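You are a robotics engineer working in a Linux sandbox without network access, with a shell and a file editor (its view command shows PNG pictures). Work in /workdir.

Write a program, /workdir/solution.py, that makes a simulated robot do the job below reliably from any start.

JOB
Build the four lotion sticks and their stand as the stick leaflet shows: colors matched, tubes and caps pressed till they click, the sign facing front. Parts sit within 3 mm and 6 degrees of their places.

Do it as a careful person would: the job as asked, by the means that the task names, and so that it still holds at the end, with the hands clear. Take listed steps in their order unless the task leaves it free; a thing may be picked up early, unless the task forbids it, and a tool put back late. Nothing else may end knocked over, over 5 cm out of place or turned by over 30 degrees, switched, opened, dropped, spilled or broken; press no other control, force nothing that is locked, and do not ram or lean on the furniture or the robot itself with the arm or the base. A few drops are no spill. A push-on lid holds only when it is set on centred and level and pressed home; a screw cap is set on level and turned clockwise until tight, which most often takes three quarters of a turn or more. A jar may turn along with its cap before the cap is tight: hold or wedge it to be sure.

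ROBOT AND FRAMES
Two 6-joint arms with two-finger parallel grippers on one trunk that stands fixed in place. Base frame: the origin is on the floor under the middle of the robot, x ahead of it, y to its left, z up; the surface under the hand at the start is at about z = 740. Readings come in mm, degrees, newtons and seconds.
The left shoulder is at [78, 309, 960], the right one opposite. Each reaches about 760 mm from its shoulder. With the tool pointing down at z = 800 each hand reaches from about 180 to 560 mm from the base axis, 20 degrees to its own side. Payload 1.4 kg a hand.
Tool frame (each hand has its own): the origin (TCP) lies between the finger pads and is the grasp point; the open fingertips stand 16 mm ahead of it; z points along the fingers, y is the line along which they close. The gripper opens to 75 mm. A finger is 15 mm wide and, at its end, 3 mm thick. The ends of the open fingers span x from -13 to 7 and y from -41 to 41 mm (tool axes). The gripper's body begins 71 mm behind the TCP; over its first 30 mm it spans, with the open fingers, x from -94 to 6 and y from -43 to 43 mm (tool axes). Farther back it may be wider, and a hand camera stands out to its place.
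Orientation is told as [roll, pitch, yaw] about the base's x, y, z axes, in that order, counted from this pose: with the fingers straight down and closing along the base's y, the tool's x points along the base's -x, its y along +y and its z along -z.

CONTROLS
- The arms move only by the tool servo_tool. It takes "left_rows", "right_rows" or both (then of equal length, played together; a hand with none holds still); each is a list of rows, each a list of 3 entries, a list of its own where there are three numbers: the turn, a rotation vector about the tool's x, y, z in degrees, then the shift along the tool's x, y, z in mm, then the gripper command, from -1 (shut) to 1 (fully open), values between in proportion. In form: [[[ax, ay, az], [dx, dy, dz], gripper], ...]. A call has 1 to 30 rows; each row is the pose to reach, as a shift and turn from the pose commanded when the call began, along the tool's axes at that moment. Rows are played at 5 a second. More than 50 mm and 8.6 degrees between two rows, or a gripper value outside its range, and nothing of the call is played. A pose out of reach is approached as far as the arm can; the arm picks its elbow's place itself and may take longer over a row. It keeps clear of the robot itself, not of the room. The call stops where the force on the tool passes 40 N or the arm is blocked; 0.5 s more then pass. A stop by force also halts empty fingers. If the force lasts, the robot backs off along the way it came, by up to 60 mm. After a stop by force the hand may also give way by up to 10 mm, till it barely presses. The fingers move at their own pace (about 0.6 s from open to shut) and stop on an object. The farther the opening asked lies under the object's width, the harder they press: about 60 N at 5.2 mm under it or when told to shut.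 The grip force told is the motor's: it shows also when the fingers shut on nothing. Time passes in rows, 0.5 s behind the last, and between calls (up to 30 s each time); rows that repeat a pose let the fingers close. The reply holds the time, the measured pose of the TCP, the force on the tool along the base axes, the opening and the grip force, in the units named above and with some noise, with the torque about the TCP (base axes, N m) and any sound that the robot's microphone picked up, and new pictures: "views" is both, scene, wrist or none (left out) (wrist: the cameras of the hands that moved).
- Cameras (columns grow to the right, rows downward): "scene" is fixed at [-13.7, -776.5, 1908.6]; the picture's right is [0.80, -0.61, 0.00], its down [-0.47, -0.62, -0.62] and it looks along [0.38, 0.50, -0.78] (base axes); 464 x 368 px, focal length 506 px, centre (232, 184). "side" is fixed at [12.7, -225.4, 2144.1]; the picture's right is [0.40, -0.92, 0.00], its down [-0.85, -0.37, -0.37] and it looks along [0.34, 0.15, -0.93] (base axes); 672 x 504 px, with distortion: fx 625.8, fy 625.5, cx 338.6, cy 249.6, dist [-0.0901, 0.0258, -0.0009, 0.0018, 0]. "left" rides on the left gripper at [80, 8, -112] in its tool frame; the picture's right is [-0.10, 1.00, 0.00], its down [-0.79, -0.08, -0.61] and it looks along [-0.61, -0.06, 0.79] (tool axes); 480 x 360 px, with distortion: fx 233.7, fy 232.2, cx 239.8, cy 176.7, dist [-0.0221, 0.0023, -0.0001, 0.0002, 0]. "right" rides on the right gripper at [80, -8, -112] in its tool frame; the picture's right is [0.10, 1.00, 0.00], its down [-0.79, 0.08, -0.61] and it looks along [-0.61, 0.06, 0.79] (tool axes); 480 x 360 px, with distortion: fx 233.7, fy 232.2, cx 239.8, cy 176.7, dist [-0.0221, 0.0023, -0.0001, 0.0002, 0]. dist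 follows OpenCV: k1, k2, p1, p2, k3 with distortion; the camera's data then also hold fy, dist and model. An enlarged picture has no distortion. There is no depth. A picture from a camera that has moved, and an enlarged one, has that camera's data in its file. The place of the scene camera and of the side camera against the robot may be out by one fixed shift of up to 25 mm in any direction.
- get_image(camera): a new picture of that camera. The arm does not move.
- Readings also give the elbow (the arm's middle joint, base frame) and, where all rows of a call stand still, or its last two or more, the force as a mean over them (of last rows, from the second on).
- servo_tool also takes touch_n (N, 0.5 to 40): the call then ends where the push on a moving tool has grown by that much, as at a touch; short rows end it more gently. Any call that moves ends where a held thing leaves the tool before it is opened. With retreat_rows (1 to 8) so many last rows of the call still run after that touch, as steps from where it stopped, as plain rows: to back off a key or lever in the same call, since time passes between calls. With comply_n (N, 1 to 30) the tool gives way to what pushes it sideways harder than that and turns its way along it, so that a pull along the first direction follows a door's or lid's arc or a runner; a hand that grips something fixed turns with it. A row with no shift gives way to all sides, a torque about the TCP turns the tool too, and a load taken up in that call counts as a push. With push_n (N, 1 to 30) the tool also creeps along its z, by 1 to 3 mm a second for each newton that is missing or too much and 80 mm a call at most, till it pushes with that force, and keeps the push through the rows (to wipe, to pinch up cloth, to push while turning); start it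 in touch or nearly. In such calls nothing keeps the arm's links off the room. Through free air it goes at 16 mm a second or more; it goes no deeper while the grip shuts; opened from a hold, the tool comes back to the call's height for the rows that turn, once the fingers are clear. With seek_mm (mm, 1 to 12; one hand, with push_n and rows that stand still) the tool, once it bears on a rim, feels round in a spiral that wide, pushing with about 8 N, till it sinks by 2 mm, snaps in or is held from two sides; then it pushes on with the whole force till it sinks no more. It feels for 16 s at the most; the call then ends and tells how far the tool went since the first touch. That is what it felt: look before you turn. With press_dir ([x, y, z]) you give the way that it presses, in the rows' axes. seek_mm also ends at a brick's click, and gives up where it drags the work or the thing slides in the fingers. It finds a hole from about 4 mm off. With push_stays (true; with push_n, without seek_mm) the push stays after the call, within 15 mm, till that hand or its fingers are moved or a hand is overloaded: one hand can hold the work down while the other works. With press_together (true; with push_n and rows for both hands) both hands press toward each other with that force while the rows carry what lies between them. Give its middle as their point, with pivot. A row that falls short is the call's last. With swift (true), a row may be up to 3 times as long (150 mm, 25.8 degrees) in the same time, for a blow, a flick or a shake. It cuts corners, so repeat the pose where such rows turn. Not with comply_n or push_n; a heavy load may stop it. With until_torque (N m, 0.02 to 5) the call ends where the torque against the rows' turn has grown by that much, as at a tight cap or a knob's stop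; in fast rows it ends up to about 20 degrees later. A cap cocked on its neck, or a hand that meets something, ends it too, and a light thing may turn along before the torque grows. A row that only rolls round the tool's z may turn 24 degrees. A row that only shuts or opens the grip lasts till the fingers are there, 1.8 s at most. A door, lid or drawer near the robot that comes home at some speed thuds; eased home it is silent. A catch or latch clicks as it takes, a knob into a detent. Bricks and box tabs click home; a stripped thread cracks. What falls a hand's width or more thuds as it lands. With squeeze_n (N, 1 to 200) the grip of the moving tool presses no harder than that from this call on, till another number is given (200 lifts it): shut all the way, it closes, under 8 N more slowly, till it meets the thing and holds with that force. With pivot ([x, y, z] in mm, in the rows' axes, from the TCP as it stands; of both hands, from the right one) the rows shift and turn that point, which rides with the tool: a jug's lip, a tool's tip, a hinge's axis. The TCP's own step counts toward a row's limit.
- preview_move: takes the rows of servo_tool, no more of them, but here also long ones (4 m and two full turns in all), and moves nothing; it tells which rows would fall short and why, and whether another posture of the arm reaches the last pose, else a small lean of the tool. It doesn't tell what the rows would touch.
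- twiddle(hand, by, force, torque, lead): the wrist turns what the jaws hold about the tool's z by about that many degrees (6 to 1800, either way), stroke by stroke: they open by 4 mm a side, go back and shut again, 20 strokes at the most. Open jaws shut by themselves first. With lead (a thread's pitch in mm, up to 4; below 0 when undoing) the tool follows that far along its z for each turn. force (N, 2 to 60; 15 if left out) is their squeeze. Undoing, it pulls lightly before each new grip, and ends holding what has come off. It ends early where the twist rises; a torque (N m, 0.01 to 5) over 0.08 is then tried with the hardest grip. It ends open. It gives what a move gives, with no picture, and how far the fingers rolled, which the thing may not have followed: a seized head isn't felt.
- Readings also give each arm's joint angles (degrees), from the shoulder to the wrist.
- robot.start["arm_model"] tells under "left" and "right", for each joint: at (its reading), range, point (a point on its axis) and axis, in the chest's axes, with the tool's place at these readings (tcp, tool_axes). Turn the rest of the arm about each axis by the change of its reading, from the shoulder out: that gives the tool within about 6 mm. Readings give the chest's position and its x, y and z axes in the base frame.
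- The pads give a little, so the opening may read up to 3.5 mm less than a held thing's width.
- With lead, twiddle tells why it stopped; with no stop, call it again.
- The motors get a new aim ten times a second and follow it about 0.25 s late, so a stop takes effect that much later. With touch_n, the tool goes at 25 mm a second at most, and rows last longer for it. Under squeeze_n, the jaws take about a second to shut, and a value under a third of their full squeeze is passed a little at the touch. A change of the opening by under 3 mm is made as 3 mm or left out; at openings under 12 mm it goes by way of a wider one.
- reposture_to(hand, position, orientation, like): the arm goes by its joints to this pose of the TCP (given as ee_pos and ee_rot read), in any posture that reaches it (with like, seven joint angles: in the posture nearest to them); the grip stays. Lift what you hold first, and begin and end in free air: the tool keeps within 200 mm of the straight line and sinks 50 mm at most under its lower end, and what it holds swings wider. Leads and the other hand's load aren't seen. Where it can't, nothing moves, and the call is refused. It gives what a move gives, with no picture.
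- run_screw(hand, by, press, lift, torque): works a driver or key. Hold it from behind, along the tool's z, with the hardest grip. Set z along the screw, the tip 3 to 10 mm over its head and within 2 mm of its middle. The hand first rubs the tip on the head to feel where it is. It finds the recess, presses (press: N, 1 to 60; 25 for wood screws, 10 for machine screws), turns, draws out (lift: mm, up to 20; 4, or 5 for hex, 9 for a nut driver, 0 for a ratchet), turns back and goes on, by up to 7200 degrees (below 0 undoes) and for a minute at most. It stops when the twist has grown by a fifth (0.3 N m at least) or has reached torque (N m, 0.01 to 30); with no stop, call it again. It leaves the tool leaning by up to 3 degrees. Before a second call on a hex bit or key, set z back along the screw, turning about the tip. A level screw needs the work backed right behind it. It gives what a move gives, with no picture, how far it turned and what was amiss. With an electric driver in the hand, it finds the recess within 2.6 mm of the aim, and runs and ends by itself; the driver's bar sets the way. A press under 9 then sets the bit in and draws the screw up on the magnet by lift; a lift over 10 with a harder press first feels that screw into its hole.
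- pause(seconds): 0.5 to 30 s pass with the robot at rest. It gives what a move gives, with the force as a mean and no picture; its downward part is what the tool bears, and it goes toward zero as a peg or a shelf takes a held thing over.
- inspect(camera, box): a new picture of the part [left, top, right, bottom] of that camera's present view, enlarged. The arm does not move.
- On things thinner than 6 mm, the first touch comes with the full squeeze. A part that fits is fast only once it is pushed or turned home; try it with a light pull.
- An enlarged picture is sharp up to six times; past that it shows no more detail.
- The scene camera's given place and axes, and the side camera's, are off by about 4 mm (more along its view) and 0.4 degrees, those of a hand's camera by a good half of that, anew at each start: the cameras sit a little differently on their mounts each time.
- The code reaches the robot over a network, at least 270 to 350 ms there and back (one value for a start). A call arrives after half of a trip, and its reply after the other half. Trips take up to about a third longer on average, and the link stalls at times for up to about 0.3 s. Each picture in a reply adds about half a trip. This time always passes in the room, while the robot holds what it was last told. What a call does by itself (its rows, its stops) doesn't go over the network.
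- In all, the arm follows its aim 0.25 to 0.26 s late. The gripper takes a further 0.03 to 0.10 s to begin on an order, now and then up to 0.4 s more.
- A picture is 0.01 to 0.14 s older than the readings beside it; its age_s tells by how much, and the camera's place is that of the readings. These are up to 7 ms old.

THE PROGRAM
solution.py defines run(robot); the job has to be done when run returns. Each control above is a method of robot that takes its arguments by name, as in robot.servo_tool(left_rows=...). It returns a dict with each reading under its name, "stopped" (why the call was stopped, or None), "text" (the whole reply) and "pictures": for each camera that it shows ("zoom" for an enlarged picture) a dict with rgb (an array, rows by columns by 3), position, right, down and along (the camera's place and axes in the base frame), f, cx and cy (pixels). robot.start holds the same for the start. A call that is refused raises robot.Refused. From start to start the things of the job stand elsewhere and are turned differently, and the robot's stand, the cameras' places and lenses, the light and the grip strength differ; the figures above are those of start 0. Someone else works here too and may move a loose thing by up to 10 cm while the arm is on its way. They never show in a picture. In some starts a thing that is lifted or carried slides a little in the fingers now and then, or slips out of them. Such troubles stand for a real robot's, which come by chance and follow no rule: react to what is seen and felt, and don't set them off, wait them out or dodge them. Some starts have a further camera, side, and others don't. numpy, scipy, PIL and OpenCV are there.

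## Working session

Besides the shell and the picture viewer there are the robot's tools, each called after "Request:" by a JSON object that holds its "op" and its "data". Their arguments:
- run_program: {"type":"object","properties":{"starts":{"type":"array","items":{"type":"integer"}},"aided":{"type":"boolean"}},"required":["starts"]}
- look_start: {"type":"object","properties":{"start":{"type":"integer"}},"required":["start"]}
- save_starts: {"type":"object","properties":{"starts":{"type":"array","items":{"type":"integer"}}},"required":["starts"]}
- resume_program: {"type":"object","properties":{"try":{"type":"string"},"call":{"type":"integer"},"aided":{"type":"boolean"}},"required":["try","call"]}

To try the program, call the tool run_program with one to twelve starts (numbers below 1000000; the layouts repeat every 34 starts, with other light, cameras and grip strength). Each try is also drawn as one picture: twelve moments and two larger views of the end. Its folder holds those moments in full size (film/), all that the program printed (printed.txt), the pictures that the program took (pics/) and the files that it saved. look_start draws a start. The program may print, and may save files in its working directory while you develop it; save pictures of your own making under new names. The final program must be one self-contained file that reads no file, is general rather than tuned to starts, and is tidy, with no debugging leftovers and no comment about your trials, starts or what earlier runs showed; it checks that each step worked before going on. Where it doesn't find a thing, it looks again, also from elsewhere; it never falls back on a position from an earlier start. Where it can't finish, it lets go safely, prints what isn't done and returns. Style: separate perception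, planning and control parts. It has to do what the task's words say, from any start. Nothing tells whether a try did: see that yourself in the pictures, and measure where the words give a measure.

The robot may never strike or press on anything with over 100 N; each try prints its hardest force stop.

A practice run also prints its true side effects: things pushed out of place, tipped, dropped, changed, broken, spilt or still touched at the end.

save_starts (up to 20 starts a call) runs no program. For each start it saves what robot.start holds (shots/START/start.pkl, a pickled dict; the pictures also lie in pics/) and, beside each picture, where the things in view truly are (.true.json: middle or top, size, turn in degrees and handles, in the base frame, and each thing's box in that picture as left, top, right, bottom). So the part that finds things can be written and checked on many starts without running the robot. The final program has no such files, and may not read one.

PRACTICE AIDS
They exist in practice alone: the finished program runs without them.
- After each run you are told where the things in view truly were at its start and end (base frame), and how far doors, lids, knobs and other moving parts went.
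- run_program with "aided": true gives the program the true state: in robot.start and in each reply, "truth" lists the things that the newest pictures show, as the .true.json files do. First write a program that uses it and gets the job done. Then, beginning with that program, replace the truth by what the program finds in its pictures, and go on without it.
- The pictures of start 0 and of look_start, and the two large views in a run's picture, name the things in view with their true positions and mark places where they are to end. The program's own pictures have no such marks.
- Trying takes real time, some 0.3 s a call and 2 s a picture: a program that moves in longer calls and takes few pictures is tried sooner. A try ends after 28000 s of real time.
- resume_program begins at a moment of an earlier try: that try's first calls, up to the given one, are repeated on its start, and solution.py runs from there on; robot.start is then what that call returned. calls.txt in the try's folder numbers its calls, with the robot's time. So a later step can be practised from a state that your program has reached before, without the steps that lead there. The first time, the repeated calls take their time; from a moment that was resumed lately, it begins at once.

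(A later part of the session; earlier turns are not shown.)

```bash
cd /workdir && cat src/40_planning.py src/50_control.py src/55_looking.py
```

```text
# ======================================================================================
# Planning 1: ways through free air
# ======================================================================================


class Failed(Exception):
    """A step didn't work."""


class NoWay(Failed):
    """A hand can't get to a pose."""


def gap_between(first, second):
    """About the distance between two bodies, each a (shape, pose)."""
    relative = inverse(first[1]) @ second[1]
    apart = length(apply(relative, second[0].middle) - first[0].middle) - first[0].radius - second[0].radius
    if apart > 30:
        return apart
    gaps = [30.0]
    for shape, points in ((first[0], apply(relative, second[0].skin)),
                          (second[0], apply(inverse(relative), first[0].skin))):
        near = points[np.linalg.norm(points - shape.middle, axis=1) < shape.radius + 30]
        gaps += [shape.gap(near).min()] if len(near) else []
    return min(gaps)


# The table, the robot's base, and the leaflets at the back.
ROOM = (Shape().block((-200, -900, 0), (900, 900, TABLE_Z)),
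        Shape().block((-200, -460, 700), (160, 460, 830)),
        Shape().solid([(x, y, z) for x, z in ((700, TABLE_Z), (790, 1100), (900, TABLE_Z)) for y in (-900, 900)]))
MAST = np.array([-60.0, 0.0])


def clearance(world, arm, tool, opening, ignore=(), loaded=False):
    """The least gap that a hand, if `loaded` with what it holds, would leave to anything."""
    own = [(hand_shape(round(opening)), tool), (CAMERA_ARM, tool)]
    points = apply(tool, np.vstack([shape.skin for shape, _ in own]))
    own += [(arm.held.shape, tool @ arm.held.place)] if loaded and arm.held else []
    others = [(thing.shape, thing.pose) for thing in world.known() if thing not in ignore and thing is not arm.held]
    if world.other(arm) not in ignore:
        others += [world.other(arm).hand, (CAMERA_ARM, world.other(arm).pose)]
    return min([gap_between(a, b) for a in own for b in others]
               + [shape.gap(points).min() for shape in ROOM] + [world.wall - points[:, 1].max()])


def elbow_room(world, arm, angles):
    """About the gap that an arm would leave to the other arm, its own shoulder, the wall and the mast."""
    other, links = world.other(arm), arm.chain.bones(angles)
    bones = np.vstack(links)
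    return min(cdist(bones, np.vstack(other.chain.bones(other.angles))).min() - 120,
               cdist(links[0], links[2]).min() - 72,
               world.wall - bones[:, 1].max() - 35,
               cdist(bones[:, :2], [MAST]).min() - 130)


def straight(arm, goal, angles):
    """Joint angles along a straight line of the tool, or None where it leaves the arm's reach."""
    start = arm.pose_at(angles)
    step = difference(goal, start)
    count = int(max(length(step[:3]) / 20, length(step[3:]) / 6)) + 1
    path = []
    for k in range(1, count + 1):
        angles = arm.angles_for(nudge(start, step * k / count), angles)
        if angles is None:
            return None
        path.append(angles)
    return path


def swing(start, end):
    return list(np.linspace(start, end, int(abs(end - start).max() / 4) + 2)[1:])


def raised(arm, angles, height):
    """Joint angles that lift the tool to a height, drawing it in where the arm can't reach otherwise."""
    tool = arm.pose_at(angles)
    if tool[2, 3] >= height:
        return []
    inward = unit((arm.chain.foot - tool[:3, 3]) * (1, 1, 0))
    for back in (0, 20, 40, 70, 110):
        path = straight(arm, shift(Z * (height - tool[2, 3]) + back * inward) @ tool, angles)
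        if path and arm.chain.slack(path[-1]) > 1:
            return path
    return None


def routes(world, arm, goal, opening):
    """Paths of joint angles that take the hand to a pose through free air: up, across as low as may be, and down."""
    end = arm.angles_for(goal)
    if end is None:
        return
    ends = [(tool[:3, 3], clearance(world, arm, tool, opening, loaded=True)) for tool in (arm.pose, goal)]
    room = min([20] + [elbow_room(world, arm, angles) - 2 for angles in (arm.angles, end)])

    def free(angles):
        tool = arm.pose_at(angles)
        wanted = min([18] + [gap - 2 + 0.15 * length((tool[:3, 3] - place)[:2]) for place, gap in ends])
        return (lean(tool) > 80 and elbow_room(world, arm, angles) > room
                and clearance(world, arm, tool, opening, loaded=True) > wanted)

    ramps = []
    for height in (0, 850, 880, 920, 960, 1000, 1040, 1080):
        up, down = raised(arm, arm.angles, height), raised(arm, end, height)
        if up is not None and down is not None and (up or down or not height) and all(map(free, up + down)):
            ramps.append(([arm.angles] + up, down[::-1] + [end]))
    detours = np.random.default_rng(0).normal(size=(100, 6)) * np.linspace(0, 1, 100)[:, None] * (20, 30, 35, 25, 15, 15)
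    for detour, (up, down) in itertools.product(detours, ramps):
        middle = np.clip((up[-1] + down[0]) / 2 + detour, *(arm.chain.limits + (1, -1)).T)
        across = swing(up[-1], middle) + swing(middle, down[0])
        if all(map(free, across[2::4] + across)):
            yield up[1:] + across + down[1:]


def parking_pose(arm):
    return tool_pose((290, 350 * arm.side, 1000), 0, 5)


def is_parked(arm):
    return length(difference(parking_pose(arm), arm.pose)) < 40


def reaches(arm, *poses, slack=4.0):
    angles = None
    for pose in poses:
        angles = arm.angles_for(pose, angles)
        if angles is None or arm.chain.slack(angles) < slack:
            return False
    return True


def awkwardness(arm, tools):
    """How far tool poses are from the one that presses best: tilted 15 degrees away from the arm's foot."""
    outward = unit((tools[..., :3, 3] - arm.chain.foot) * (1, 1, 0))
    easy = outward * np.sin(np.radians(15)) - Z * np.cos(np.radians(15))
    tilt = np.arccos(np.clip((tools[..., :3, 2] * easy).sum(-1), -1, 1))
    roll = np.arccos(np.clip((tools[..., :3, 1] * cross(Z, outward)).sum(-1), -1, 1))
    return np.degrees(tilt + 0.15 * roll) + 0.05 * np.linalg.norm(tools[..., :3, 3] - arm.chain.foot, axis=-1)


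def vantages(world, arm, points, but=(), across=None):
    """Poses, best first, from which a hand's camera sees points past its own fingers.

    The things `but` may hide the points; a line of sight at right angles to `across` is preferred.
    """
    middle, sight = points.mean(0), unit(np.array([-0.27, 0.0, 1.0]))
    heading = bearing(middle - arm.chain.foot)
    tools = np.array([tool_pose(middle, heading + by, tilt) @ shift(-sight * distance - arm.mount[:3, 3])
                      for by in range(-75, 76, 15) for tilt in (10, 25, 38, 50) for distance in (250, 300, 350)])
    eyes = (tools @ arm.mount)[:, :3, 3]
    costs = 0.3 * awkwardness(arm, tools) + 0.15 * np.linalg.norm(eyes - middle, axis=1)
    if across is not None:
        costs += 40 * (unit((middle - eyes)[:, :2]) @ unit(across[:2])) ** 2
    bodies = [(thing.shape, thing.pose) for thing in world.known() if thing not in but and thing.kind != "tray"]
    bodies += [world.other(arm).hand, (CAMERA_ARM, world.other(arm).pose)]
    points, backs = points[::1 + len(points) // 40], [(shape, inverse(pose)) for shape, pose in bodies]
    for k, eye in enumerate(eyes):
        hidden = [shape.hides(apply(back, points), apply(back, eye), 1.0)
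                  for shape, back in backs + [(hand_shape(round(WIDEST)), inverse(tools[k]))]]
        hidden += [~arm.lens.shows(arm.lens.pixels(apply(inverse(tools[k] @ arm.mount), points)), 20)]
        costs[k] += 100 * np.any(hidden, axis=0).mean()
    return (tool for tool in tools[np.argsort(costs)]
            if reaches(arm, tool) and elbow_room(world, arm, arm.angles_for(tool)) > 40
            and clearance(world, arm, tool, WIDEST) > 22)


# ======================================================================================
# Control 1: moving the arms
# ======================================================================================

ROW_MM, ROW_DEGREES = 42.0, 7.5
SWERVE = np.array([0.45, 0, 0, 0, 0.6, 0.8])


def downward(arm, force):
    """The options of a move that presses straight down."""
    return {"push_n": force, "press_dir": (-arm.pose[2, :3]).tolist()}


class Driver:
    """Moves the arms and takes pictures."""

    def __init__(self, robot):
        self.robot = robot
        pictures = {name: robot.get_image(camera=name)["pictures"][name] for name in ("left", "right")}
        self.world = World(robot.start, pictures)
        self.asked = {arm.name: WIDEST for arm in self.world.arms}
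        self.sounds = []

    def call(self, name, **arguments):
        reply = getattr(self.robot, name)(**arguments)
        for arm in self.world.arms:
            if f"{arm.name}_ee_pos" in reply:
                arm.read(reply)
        self.sounds += [line for line in reply["text"].splitlines() if line.startswith("heard")]
        for arm in self.world.arms:
            part = arm.held
            if part and (arm.opening < HANDLING[part.kind].width / 2
                         or f"{arm.name} hand): the held thing left" in (reply.get("stopped") or "")):
                part.lose()
                arm.held = None
                raise Failed(f"the {part.name} isn't in the fingers")
        return reply

    def heard_click(self):
        return any(word in sound for sound in self.sounds for word in ("snap", "click"))

    def rows(self, arm, readings):
        """Poses, as the arm would read them, as the argument of a move."""
        back, grip = inverse(arm.reading), 2 * self.asked[arm.name] / WIDEST - 1
        return {f"{arm.name}_rows": [[turn_of(back @ pose).tolist(), (back @ pose)[:3, 3].tolist(), grip]
                                     for pose in readings]}

    def play(self, arm, readings, **options):
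        return self.call("servo_tool", **self.rows(arm, readings), **options)

    def allows(self, arm, path):
        """Whether the robot finds a path of joint angles clear of itself."""
        readings = [arm.chain.forward(angles)[0] for angles in path[::-(1 + len(path) // 30)][::-1]]
        return "would meet" not in self.robot.preview_move(**self.rows(arm, readings))["text"]

    def follow(self, arm, path, pace=ROW_MM, rest=0, **options):
        """Moves through joint angles at `pace` mm a row; False if the move was stopped."""
        knots = np.array([arm.angles] + list(path))
        poses = [arm.chain.forward(angles)[0] for angles in knots]
        steps = [difference(b, a) for a, b in zip(poses, poses[1:])]
        cost = np.cumsum([0] + [max(length(s[:3]) / pace, length(s[3:]) / ROW_DEGREES, 1e-6) for s in steps])
        marks = np.linspace(0, cost[-1], int(cost[-1]) + 2)[1:]
        rows = [arm.chain.forward(angles)[0] for angles in np.transpose([np.interp(marks, cost, k) for k in knots.T])]
        rows += rows[-1:] * rest
        while rows:
            first, rows = rows[:29], rows[29:]
            if self.play(arm, first, **options)["stopped"]:
                return False
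        return True

    def travel(self, arm, goal, opening=None):
        """Goes to a pose through free air."""
        if opening is not None:
            self.asked[arm.name] = opening
        paths = itertools.islice(routes(self.world, arm, goal, max(arm.opening, self.asked[arm.name])), 12)
        path = next((path for path in paths if self.allows(arm, path)), None)
        if path is None:
            raise NoWay(f"the {arm.name} hand has no free way to {np.round(goal[:3, 3])}")
        arrived = self.follow(arm, path, 32 if arm.held else ROW_MM, rest=1)
        if not arrived or length(difference(goal, arm.pose)) > 25:
            raise NoWay(f"the {arm.name} hand was stopped on its way")

    def park(self, arm, first=True):
        """Takes a hand out of the way; the other one goes before it if it is shut in."""
        try:
            if not is_parked(arm):
                self.travel(arm, parking_pose(arm))
        except NoWay:
            if not first:
                raise
            self.park(self.world.other(arm), False)
            self.park(arm, False)

    def line(self, arm, *goals, pace=15.0, **options):
        """Goes straight through poses; False if the move was stopped."""
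        path = [arm.angles]
        for goal in goals:
            leg = straight(arm, goal, path[-1])
            if leg is None:
                raise NoWay(f"the {arm.name} hand can't reach {np.round(goal[:3, 3])}")
            path += leg
        return self.follow(arm, path[1:], pace, **options)

    def settle(self, arm, goal, within, at=PAD):
        """Corrects what friction and sag have left of the way to a pose, as it shows at a point of the tool."""
        for _ in range(4):
            miss = apply(goal, at) - apply(arm.pose, at)
            if length(miss[:2]) < within and abs(miss[2]) < 1.2 and length(difference(goal, arm.pose)[3:]) < 1.0:
                break
            self.line(arm, goal)

    def land(self, arm, goal, height=8.0):
        """Comes down on a pose slowly, each joint always from the same side, so that friction acts alike."""
        end = arm.angles_for(goal, arm.angles)
        top = arm.angles_for(shift(Z * height) @ goal, arm.angles)
        if end is None or top is None:
            raise NoWay(f"the {arm.name} hand can't reach {np.round(goal[:3, 3])}")
        rows = [arm.chain.forward(end + (top - end) * down + SWERVE * aside)[0]
                for down, aside in zip((1, 1, 0.83, 0.66, 0.5, 0.33, 0.16, 0), (0.5, 1, 0.75, 0.5, 0.25, 0, 0, 0))]
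        return not self.play(arm, rows)["stopped"]

    def grip(self, arm, opening, **options):
        self.asked[arm.name] = opening
        self.play(arm, [arm.reading] * 2, **options)

    def push(self, arm, force, rows, aside=(0, 0), **options):
        """Creeps down till the tool pushes with a force."""
        self.play(arm, [shift(*aside, 0) @ arm.reading] * rows, **downward(arm, force), **options)

    def relax(self, arm):
        """Takes the strain out of the soft arm, so that it won't spring when it lets go."""
        self.push(arm, 1, 5, comply_n=1)

    def picture(self, arm, points=None, margin=8.0):
        """A picture of a hand's camera, enlarged so that it just holds the points."""
        if points is None:
            return View(self.call("get_image", camera=arm.name)["pictures"][arm.name], arm.gain)
        seen = apply(inverse(arm.camera), points)
        pixels, size = arm.lens.pixels(seen), arm.lens.size
        extra = margin * arm.lens.focal[0] / max(seen[:, 2].min(), 50)
        low, high = np.clip(pixels.min(0) - extra, 0, size), np.clip(pixels.max(0) + extra, 0, size)
        half = size / 2 * np.clip(((high - low) / size).max(), 1 / 6, 1)
        middle = np.clip((low + high) / 2, half, size - half)
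        box = [int(round(value)) for value in (*(middle - half), *(middle + half))]
        return View(self.call("inspect", camera=arm.name, box=box)["pictures"]["zoom"], arm.gain)


# ======================================================================================
# Control 2: looking for things
# ======================================================================================


def on_table(point, margin):
    return 150 - margin < point[0] < 700 + margin and -680 - margin < point[1] < 560 + margin


def white_balance(arm, view):
    """The gains that give the mat in front of the robot its usual colour."""
    spots = [(x, y, TABLE_Z) for x in range(190, 380, 8) for y in range(-500, 460, 8)]
    spots = apply(inverse(arm.camera), spots)
    eye = arm.mount[:3, 3]
    free = view.shows(view.pixels(spots)) & ~arm.hand[0].hides(apply(arm.mount, spots), eye, 3)
    return np.divide(MATERIALS["mat"][0], np.median(view.sample(view.pixels(spots[free])[None])[0], axis=0) + 1)


def upright_rests(thing):
    yaws = {"stand": range(0, 360, 6), "tray": range(-120, -59, 4), "sign": range(0, 360, 6), "post": range(0, 90, 15)}
    return [standing(0, 0, TABLE_Z if thing.kind in ("stand", "tray") else TRAY_Z, yaw)
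            for yaw in yaws.get(thing.kind, [0 if thing.last_seen is None else yaw_of(thing.last_seen)])]


class Scout:
    """Finds and measures things with the hands' cameras."""

    def __init__(self, driver):
        self.driver, self.world = driver, driver.world

    def look(self, arm, things, points=None, margin=10.0):
        """Measures things anew in one enlarged picture of them, or of the points; returns what was seen."""
        view = self.driver.picture(arm, np.vstack([t.skin for t in things]) if points is None else points, margin)
        seen = []
        for thing in things:
            if thing not in seen:
                seen += self.world.measure(arm, view, thing)
        return seen

    def go_to_see(self, arm, points, but=(), across=None):
        """Takes a hand to where its camera sees the points; False if there is no such place."""
        for tool in itertools.islice(vantages(self.world, arm, points, but, across), 8):
            try:
                self.driver.travel(arm, tool, WIDEST)
                return True
            except NoWay:
                continue
        return False

    def free_arms(self, point):
        return sorted((arm for arm in self.world.arms if not arm.held), key=lambda arm: length(arm.chain.foot - point))

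    def confirm(self, thing, eyes=(), test=lambda: True):
        """Whether a thing is about where it is thought to be and passes a test.

        The hands `eyes` look from where they are; if that leaves a doubt, the free ones look from elsewhere.
        """
        if thing in [seen for arm in eyes for seen in self.look(arm, [thing], margin=20)] and test():
            return True
        for arm in self.free_arms(thing.middle):
            self.driver.park(self.world.other(arm))
            if self.go_to_see(arm, thing.skin, [thing]) and thing in self.look(arm, [thing], margin=20) and test():
                return True
        return False

    def guesses(self, arm, view, thing, allowed=on_table):
        others = [other for other in self.world.known() if other is not thing and other.kind != "tray"]
        found = search(view, arm.camera, thing.shape, thing.material, upright_rests(thing), allowed,
                       self.world.in_the_way(arm.camera, [thing]),
                       [other.skin for other in others if other.material == thing.material])
        if thing.kind not in ("stand", "tray"):
            found = [(score, shift(Z * (self.world.floor(pose[:3, 3]) - TRAY_Z)) @ pose) for score, pose in found]
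        return [(score, pose) for score, pose in found if thing.kind == "tray"
                or all(gap_between((thing.shape, pose), (other.shape, other.pose)) > -4 for other in others)]

    def best_match(self, arm, view, thing, poses, spread):
        """Puts a thing at the pose that fits a picture best, and returns that match."""
        matches = []
        for pose in poses:
            thing.put(pose, spread)
            matches.append((pose, self.world.match(arm, view, [thing])))
        thing.place, match = max(matches, key=lambda pair: pair[1].fit.support[0] * np.sqrt(pair[1].fit.seen[0]))
        return match

    def find(self, arm, view, thing, allowed=on_table):
        """Looks for a thing in a picture and checks the best guesses in enlarged ones."""
        world, tried = self.world, []
        for score, pose in self.guesses(arm, view, thing, allowed):
            near = apply(pose, thing.shape.middle)
            if score < 0.2 or len(tried) == 3:
                break
            if any(length(near - other) < 20 for other in tried):
                continue
            tried.append(near)
            close = self.driver.picture(arm, apply(pose, thing.shape.skin), 20)
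            guesses = self.guesses(arm, close, thing, lambda point, margin: length((point - near)[:2]) < 30 + margin)
            match = self.best_match(arm, close, thing, [pose] + [guess for _, guess in guesses[:4]], SPOTTED)
            if match.fit.support[0] > 0.6 and match.fit.seen[0] > 0.6:
                if thing.kind == "tray":
                    pose = nudge(thing.pose, match.fit.values[6:])
                    pose = arm.camera @ inverse(nudge(arm.camera, match.fit.values[:6])) @ pose
                    thing.place = standing(*pose[:2, 3], TABLE_Z, yaw_of(pose))
                else:
                    world.accept(match)
                if thing.kind != "post" or self.find_slot(arm, thing):
                    return True
            thing.place = None
        return False

    def find_slot(self, arm, post):
        """Turns a post's model so that its slot is where a picture of its top shows it; False if none does."""
        view = self.driver.picture(arm, post.skin[post.shape.skin[:, 2] > 100], 6)
        if post not in self.world.measure(arm, view, post):
            return False
        places = [place for _, place in turned(post.place, 90)]
        shades = [slot_shade(view, inverse(arm.camera) @ pose) for _, pose in turned(post.pose, 90)]
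        darkest, second = sorted(shades)[:2]
        if darkest < 0.7 * second:
            post.place = places[np.argmin(shades)]
        return darkest < 0.7 * second

    def survey(self):
        """Looks for whatever isn't known from a few high places."""
        world, driver = self.world, self.driver
        for arm, tray in zip(world.arms, world.trays):
            kinds = ("dial", "tube", "post") if arm.side > 0 else ("cap", "refill", "sign")
            wanted = [world.stand, tray] + [part for kind in kinds for part in world.parts[kind]]
            middle = 320 * arm.side - 50
            for place, heading, tilt in (((370, 90 * arm.side - 50, 1020), -15 * arm.side, 14),
                                         ((350, middle, 1030), 0, 10), ((420, middle, 1060), 0, 30),
                                         ((420, middle + 70, 1060), 0, 30), ((420, middle - 70, 1060), 0, 30)):
                driver.travel(arm, tool_pose(place, heading, tilt))
                view = driver.picture(arm)
                if world.stand.known:
                    world.measure(arm, view, world.stand)
                for thing in wanted:
                    if not thing.known and (thing is world.stand or place[1] * arm.side > 150):
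                        self.find(arm, view, thing, lambda p, m: on_table(p, m) and (
                            thing.kind != "tray" or p[1] * arm.side > 0))
                if all(thing.known for thing in wanted):
                    break
            driver.park(arm)
        for tube in world.parts["tube"]:
            if tube.known and world.trays[0].known:
                tube.place = standing(*tube.place[:3, 3], yaw_of(world.trays[0].pose))

    def balance_colours(self):
        for arm in self.world.arms:
            self.driver.travel(arm, tool_pose((300, 300 * arm.side, 1000), 0), WIDEST)
            arm.gain = white_balance(arm, self.driver.picture(arm))

    def locate(self, thing):
        """Finds a thing that isn't known: first from here, then round where it was last seen, then all over."""
        world, driver = self.world, self.driver
        if thing.known:
            return
        hints = [] if thing.last_seen is None else [apply(thing.last_seen, thing.shape.middle)]
        if any(self.seek(arm, thing) for spot in hints for arm in self.free_arms(spot)[:1]):
            return
        for spot in hints * 2 + [(x, y) for x in (520, 300) for y in (-50, 250, -350)]:
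            area = np.array([(spot[0] + x, spot[1] + y, TABLE_Z + 20)
                             for x, y in itertools.product(range(-100, 101, 50), repeat=2)])
            for arm in self.free_arms(area[12]):
                if length((arm.chain.foot - area[12])[:2]) < 720:
                    driver.park(world.other(arm))
                    if self.go_to_see(arm, area, across=area[12] - arm.camera[:3, 3]) and self.seek(arm, thing):
                        return
        raise Failed(f"the {thing.name} is nowhere to be seen")

    def seek(self, arm, thing):
        view = self.driver.picture(arm)
        if self.world.stand.known:
            self.world.measure(arm, view, self.world.stand)
        return self.find(arm, view, thing)
```

```bash
cd /workdir && cat src/10_geometry.py src/15_kinematics.py src/32_search.py; cat tools/job.sh; cat tools/ed.py; ls tools dev* 2>/dev/null
```

```text
import copy
import functools
import itertools
from collections import namedtuple

import cv2
import numpy as np
from scipy.linalg import block_diag
from scipy.sparse import coo_matrix
from scipy.sparse.csgraph import dijkstra
from scipy.spatial import ConvexHull, cKDTree
from scipy.spatial.distance import cdist
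from scipy.spatial.transform import Rotation

# ======================================================================================
# Geometry: poses are 4 x 4 matrices, lengths are in mm, angles in degrees
# ======================================================================================

X, Y, Z = np.eye(3)


def shift(*offset):
    pose = np.eye(4)
    pose[:3, 3] = offset[0] if len(offset) == 1 else offset
    return pose


def turn(vector):
    """The rotation by a rotation vector."""
    pose = np.eye(4)
    pose[:3, :3] = cv2.Rodrigues(np.radians(np.asarray(vector, float)))[0]
    return pose


def turn_of(pose):
    skew = np.array([pose[2, 1] - pose[1, 2], pose[0, 2] - pose[2, 0], pose[1, 0] - pose[0, 1]])
    angle = np.arctan2(length(skew), np.trace(pose[:3, :3]) - 1)
    if angle > 3:
        return Rotation.from_matrix(pose[:3, :3]).as_rotvec(degrees=True)
    return skew * np.degrees(angle) / (length(skew) + 1e-15)


def inverse(pose):
    result = np.eye(4)
    result[:3, :3] = pose[:3, :3].T
    result[:3, 3] = -pose[:3, :3].T @ pose[:3, 3]
    return result


def apply(pose, points):
    return np.asarray(points, float) @ pose[:3, :3].T + pose[:3, 3]


def nudge(pose, step, pivot=None):
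    """The pose shifted by step[:3] and turned by step[3:] about its origin (outer axes)."""
    pivot = pose[:3, 3] if pivot is None else pivot
    return shift(pivot + step[:3]) @ turn(step[3:]) @ shift(-pivot) @ pose


def difference(goal, pose):
    """The step that nudges pose to goal."""
    return np.r_[goal[:3, 3] - pose[:3, 3], turn_of(goal @ inverse(pose))]


def cross(a, b):
    return a[..., [1, 2, 0]] * b[..., [2, 0, 1]] - a[..., [2, 0, 1]] * b[..., [1, 2, 0]]


def lever(offset):
    """How a body's step (shift, turn) shows at a point `offset` away from the centre of the turn."""
    slopes = np.eye(6)
    slopes[:3, 3:] = np.radians(cross(np.eye(3), offset)).T
    return slopes


def unit(vectors):
    return vectors / (np.linalg.norm(vectors, axis=-1, keepdims=True) + 1e-12)


def length(vector):
    return float(np.linalg.norm(vector))


def wrap(angle):
    return (angle + 180.0) % 360.0 - 180.0


def bearing(vector):
    return float(np.degrees(np.arctan2(vector[1], vector[0])))


def lean(pose):
    """The angle between a pose's z axis and the vertical."""
    return float(np.degrees(np.arccos(np.clip(pose[2, 2], -1, 1))))


def standing(x, y, z, yaw=0.0):
    return shift(x, y, z) @ turn(Z * yaw)


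def yaw_of(pose):
    return bearing(pose[:3, 0])


# ======================================================================================
# Kinematics
# ======================================================================================

DOWN = np.diag([-1.0, 1.0, -1.0, 1.0])
JOINTS = [0, 1, 3, 4, 5, 6]
WRIST = np.array([0.0, 0.0, -166.0])
CAMERA = np.array([80.0, 0.0, -112.0])
# The robot doesn't let a hand's camera get both behind this x and below this z: its base is there.
BASE_CORNER = np.array([193.0, 864.0])


def tool_pose(position, heading, tilt=0.0, roll=0.0):
    """Fingers down, then tilted forward towards the heading, then rolled about themselves."""
    return shift(position) @ turn(Z * heading) @ turn(-Y * tilt) @ turn(Z * roll) @ DOWN


class Chain:
    """The joints of one arm."""

    def __init__(self, model, chest):
        self.rest = np.array(model["at"], float)[JOINTS]
        self.limits = np.array(model["range"], float)[JOINTS]
        self.points = apply(chest, np.array(model["point"], float)[JOINTS])
        self.axes = unit(np.array(model["axis"], float)[JOINTS] @ chest[:3, :3].T)
        tool = shift(model["tcp"])
        tool[:3, :3] = Rotation.from_matrix(np.array(model["tool_axes"]).T).as_matrix()
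        self.tool = chest @ tool
        self.foot = self.points[0]

    def forward(self, angles):
        """The tool's pose, and the axis and a point of each joint."""
        pose, axes, points = np.eye(4), np.zeros((6, 3)), np.zeros((6, 3))
        for k, (axis, point) in enumerate(zip(self.axes, self.points)):
            axes[k], points[k] = pose[:3, :3] @ axis, pose[:3, :3] @ point + pose[:3, 3]
            joint = turn(axis * (angles[k] - self.rest[k]))
            joint[:3, 3] = point - joint[:3, :3] @ point
            pose = pose @ joint
        return pose @ self.tool, axes, points

    def jacobian(self, angles, at):
        """How a point that rides with the tool shifts and turns for a degree of each joint."""
        _, axes, points = self.forward(angles)
        return np.vstack([np.radians(cross(axes, at - points)).T, axes.T])

    def refine(self, goal, angles, offsets=0.0):
        """The readings near `angles` that reach a pose when the joints are off by `offsets`, or None."""
        angles, scale = np.array(angles, float), np.array([1, 1, 1, 3, 3, 3])
        for _ in range(18):
            pose, axes, points = self.forward(angles + offsets)
            error = difference(goal, pose) * scale
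            if length(error) < 0.02:
                return angles
            slopes = np.vstack([np.radians(cross(axes, pose[:3, 3] - points)).T, 3 * axes.T])
            step = np.linalg.solve(slopes.T @ slopes + 0.01 * np.eye(6), slopes.T @ error)
            angles = np.clip(angles + step * min(1, 35 / abs(step).max()), *self.limits.T)
        return None

    def solve(self, goal, offsets=0.0):
        """The readings that reach a pose, or None."""
        angles = np.array([self.axes[0, 2] * bearing(apply(goal, WRIST) - self.foot), 30, 85, 50, 90, 0])
        pose, axes, _ = self.forward(angles)
        rest = inverse(pose) @ goal
        roll = bearing((rest[0, 0] + rest[1, 1], rest[1, 0] - rest[0, 1]))
        angles[5] = np.clip(roll * axes[5] @ pose[:3, 2], *self.limits[5])
        return self.refine(goal, angles, offsets)

    def bones(self, angles):
        """Points along the middle of the links: those up to the elbow, the forearm, and the hand with its camera."""
        tool, _, points = self.forward(angles)
        knots = [points[0] - 100 * Z, *points, *apply(tool, [(-45, 0, -80), CAMERA])]
        bones = np.linspace(knots[:-1], knots[1:], 10, axis=1)
        return [part.reshape(-1, 3) for part in np.split(bones, [3, 5])]

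    def slack(self, angles):
        """How far the joints are from their ends, the elbow from being stretched, and the camera from the base."""
        return min((angles - self.limits[:, 0]).min(), (self.limits[:, 1] - angles).min(), (angles[2] - 18) / 2,
                   (apply(self.forward(angles)[0], CAMERA)[::2] - BASE_CORNER).max())


def edge_map(view, inner, outer, direction, slack):
    """Where an edge from one material to another, in one of 16 directions, lies within `slack` pixels."""
    key = (inner, outer, direction, slack)
    if key not in view.maps:
        if "slopes" not in view.maps:
            scale = 4 * (view.rgb.mean(2, keepdims=True) + 30)
            across, down = (cv2.Sobel(view.rgb, -1, *order) / scale for order in ((1, 0), (0, 1)))
            view.maps["slopes"] = [(a * b).sum(2) for a, b in ((across, across), (across, down), (down, down))]
        xx, xy, yy = view.maps["slopes"]
        c, s = np.float32([np.cos(direction * np.pi / 8), np.sin(direction * np.pi / 8)])
        squared = np.maximum(0, c * c * xx + 2 * c * s * xy + s * s * yy - 4 * (s * s * xx - 2 * c * s * xy + c * c * yy))
        edges = squared / (squared + 0.08 ** 2)
        for material, by in ((inner, 2.5), (outer, -2.5)):
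            if material < HOLE:
                edges *= np.minimum(1, 2 * np.roll(view.map(material), (round(by * s), round(by * c)), (0, 1)))
        view.maps[key] = cv2.blur(cv2.dilate(edges, np.ones((slack + 1,) * 2, np.uint8)), (slack + 1,) * 2)
    return view.maps[key]


def slide(view, shape, pose, up, hidden_by, span):
    """The shift in the picture, up to `span` pixels, that best lays a shape on edges, and its score."""
    contour, seen = visible_contour(view, shape, pose, up, hidden_by)
    if len(contour.points) < 12:
        return np.zeros(2), 0.0
    contour = pick(contour, slice(None, None, 1 + len(contour.points) // 150))
    pixels, normals, share = trace(view, contour, pose)
    slack = int(np.clip(2 * round(np.ptp(pixels, axis=0).max() / 80), 2, 8))
    count = int(np.clip(span / slack, 1, 12))
    shifts = np.array(list(itertools.product(np.linspace(-span, span, 2 * count + 1), repeat=2)))
    places = np.clip(np.round(pixels[:, None] + shifts), 0, view.size - 1).astype(int)
    directions = np.round(np.arctan2(normals[:, 1], normals[:, 0]) * 8 / np.pi).astype(int) % 16
    scores = sum(weight * edge_map(view, *kind, slack)[place[:, 1], place[:, 0]]
                 for weight, place, *kind in zip(share, places, contour.inner, contour.outer, directions))
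    return shifts[scores.argmax()], scores.max() / (share.sum() + 3) * min(1.0, 0.3 + seen)


def slot_shade(view, pose):
    """How bright a post's top is, against beside it, where a pose in the camera's axes has the slot."""
    spots = apply(pose, [[(x, y + side, POST_HEIGHT) for x in (3, 4.5, 6) for y in (-0.8, 0, 0.8)]
                         for side in (0, -5.3, 5.3)])
    if unit(-spots[0, 0]) @ pose[:3, 2] < 0.2 or not view.shows(view.pixels(spots)).all():
        return 1.0
    slot, *beside = view.sample(view.pixels(spots)).mean(1) + 1
    if likeness(tone(beside), MATERIAL["wood"]).max() < 0.1:
        return 1.0
    return slot.sum() / np.sum(beside, axis=1).min()


def search(view, camera, shape, material, rests, allowed, hidden_by, taken):
    """Guesses (score, pose), best first, for a shape that rests in one of the poses `rests`.

    Each patch of its main material is tried with each way of resting; `allowed` tells which places
    count, and `taken` lists the points of other things of that material.
    """
    back, eye, up = inverse(camera), camera[:3, 3], camera[2, :3]

    def placed(rest, pixel):
        middle, ray = apply(rest, shape.middle), camera[:3, :3] @ view.rays(pixel)[0]
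        return shift(eye + ray * (middle[2] - eye[2]) / min(ray[2], -0.05) - middle) @ rest

    ground = [1.2 * view.map(MATERIAL[name]) for name in ("tray", "mat") if MATERIAL[name] != material]
    mask = np.uint8(view.map(material) > np.maximum(0.25, np.max(ground, axis=0)))
    for points in (apply(back, points) for points in taken):
        if points[:, 2].min() > 20:
            outline = cv2.convexHull(np.int32(np.round(view.pixels(points))))
            cv2.polylines(cv2.fillConvexPoly(mask, outline, 0), [outline], True, 0, 5)
    mask = cv2.morphologyEx(mask, cv2.MORPH_OPEN, np.ones((2, 2), np.uint8))
    _, _, stats, centres = cv2.connectedComponentsWithStats(mask)
    patches = []
    for (_, _, width, height, area), centre in zip(stats[1:], centres[1:]):
        middle = apply(placed(rests[0], centre), shape.middle)
        size = shape.radius * view.focal[0] / max(apply(back, middle)[2], 30)
        if area > max(8, 0.008 * size ** 2) and allowed(middle, shape.radius):
            patches.append((area, centre, size, max(width, height)))
    guesses = []
    for _, centre, size, extent in sorted(patches, key=lambda patch: -patch[0])[:8]:
        for rest in rests:
            offset, score = slide(view, shape, back @ placed(rest, centre), up, hidden_by, max(0.6 * size, 0.4 * extent))
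            guesses.append((score, rest, centre + offset, size))
    results = []
    for _, rest, pixel, size in sorted(guesses, key=lambda guess: -guess[0])[:12]:
        offset, score = slide(view, shape, back @ placed(rest, pixel), up, hidden_by, max(3, 0.12 * size))
        pose = placed(rest, pixel + offset)
        if allowed(apply(pose, shape.middle), 0):
            results.append((score, pose))
    return sorted(results, key=lambda result: -result[0])
#!/bin/sh
# job.sh [state-file] : full job with logging
cd /workdir; (cat src/[0-9]*.py dev/hooks.py; echo "STATE='${1:+/workdir/runs/$1.state}';KEEP=${KEEP:-True}"; cat dev/job.py $EXTRA) > solution.py; python3 -m py_compile solution.py
def sub(f,a,b,n=1):
    f='/workdir/'+f;s=open(f).read();assert s.count(a)>=1,(f,a);open(f,'w').write(s.replace(a,b) if n==0 else s.replace(a,b,n))
def cut(f,a,b,new):
    f='/workdir/'+f;s=open(f).read();i=s.index(a);j=s.index(b,i+1) if b else len(s);open(f,'w').write(s[:i]+new+s[j:])
dev:
base0.py
e1.py
e10.py
e11.py
e12.py
e13.py
e14.py
e2.py
e3.py
e4.py
e5.py
e6.py
e7.py
e8.py
e9.py
hooks.py
job.py
x.py

tools:
cal.py
drag.sh
ed.py
job.sh
lib.py
mk.sh
mont.py
simworld.py
st.py
sum.py
```

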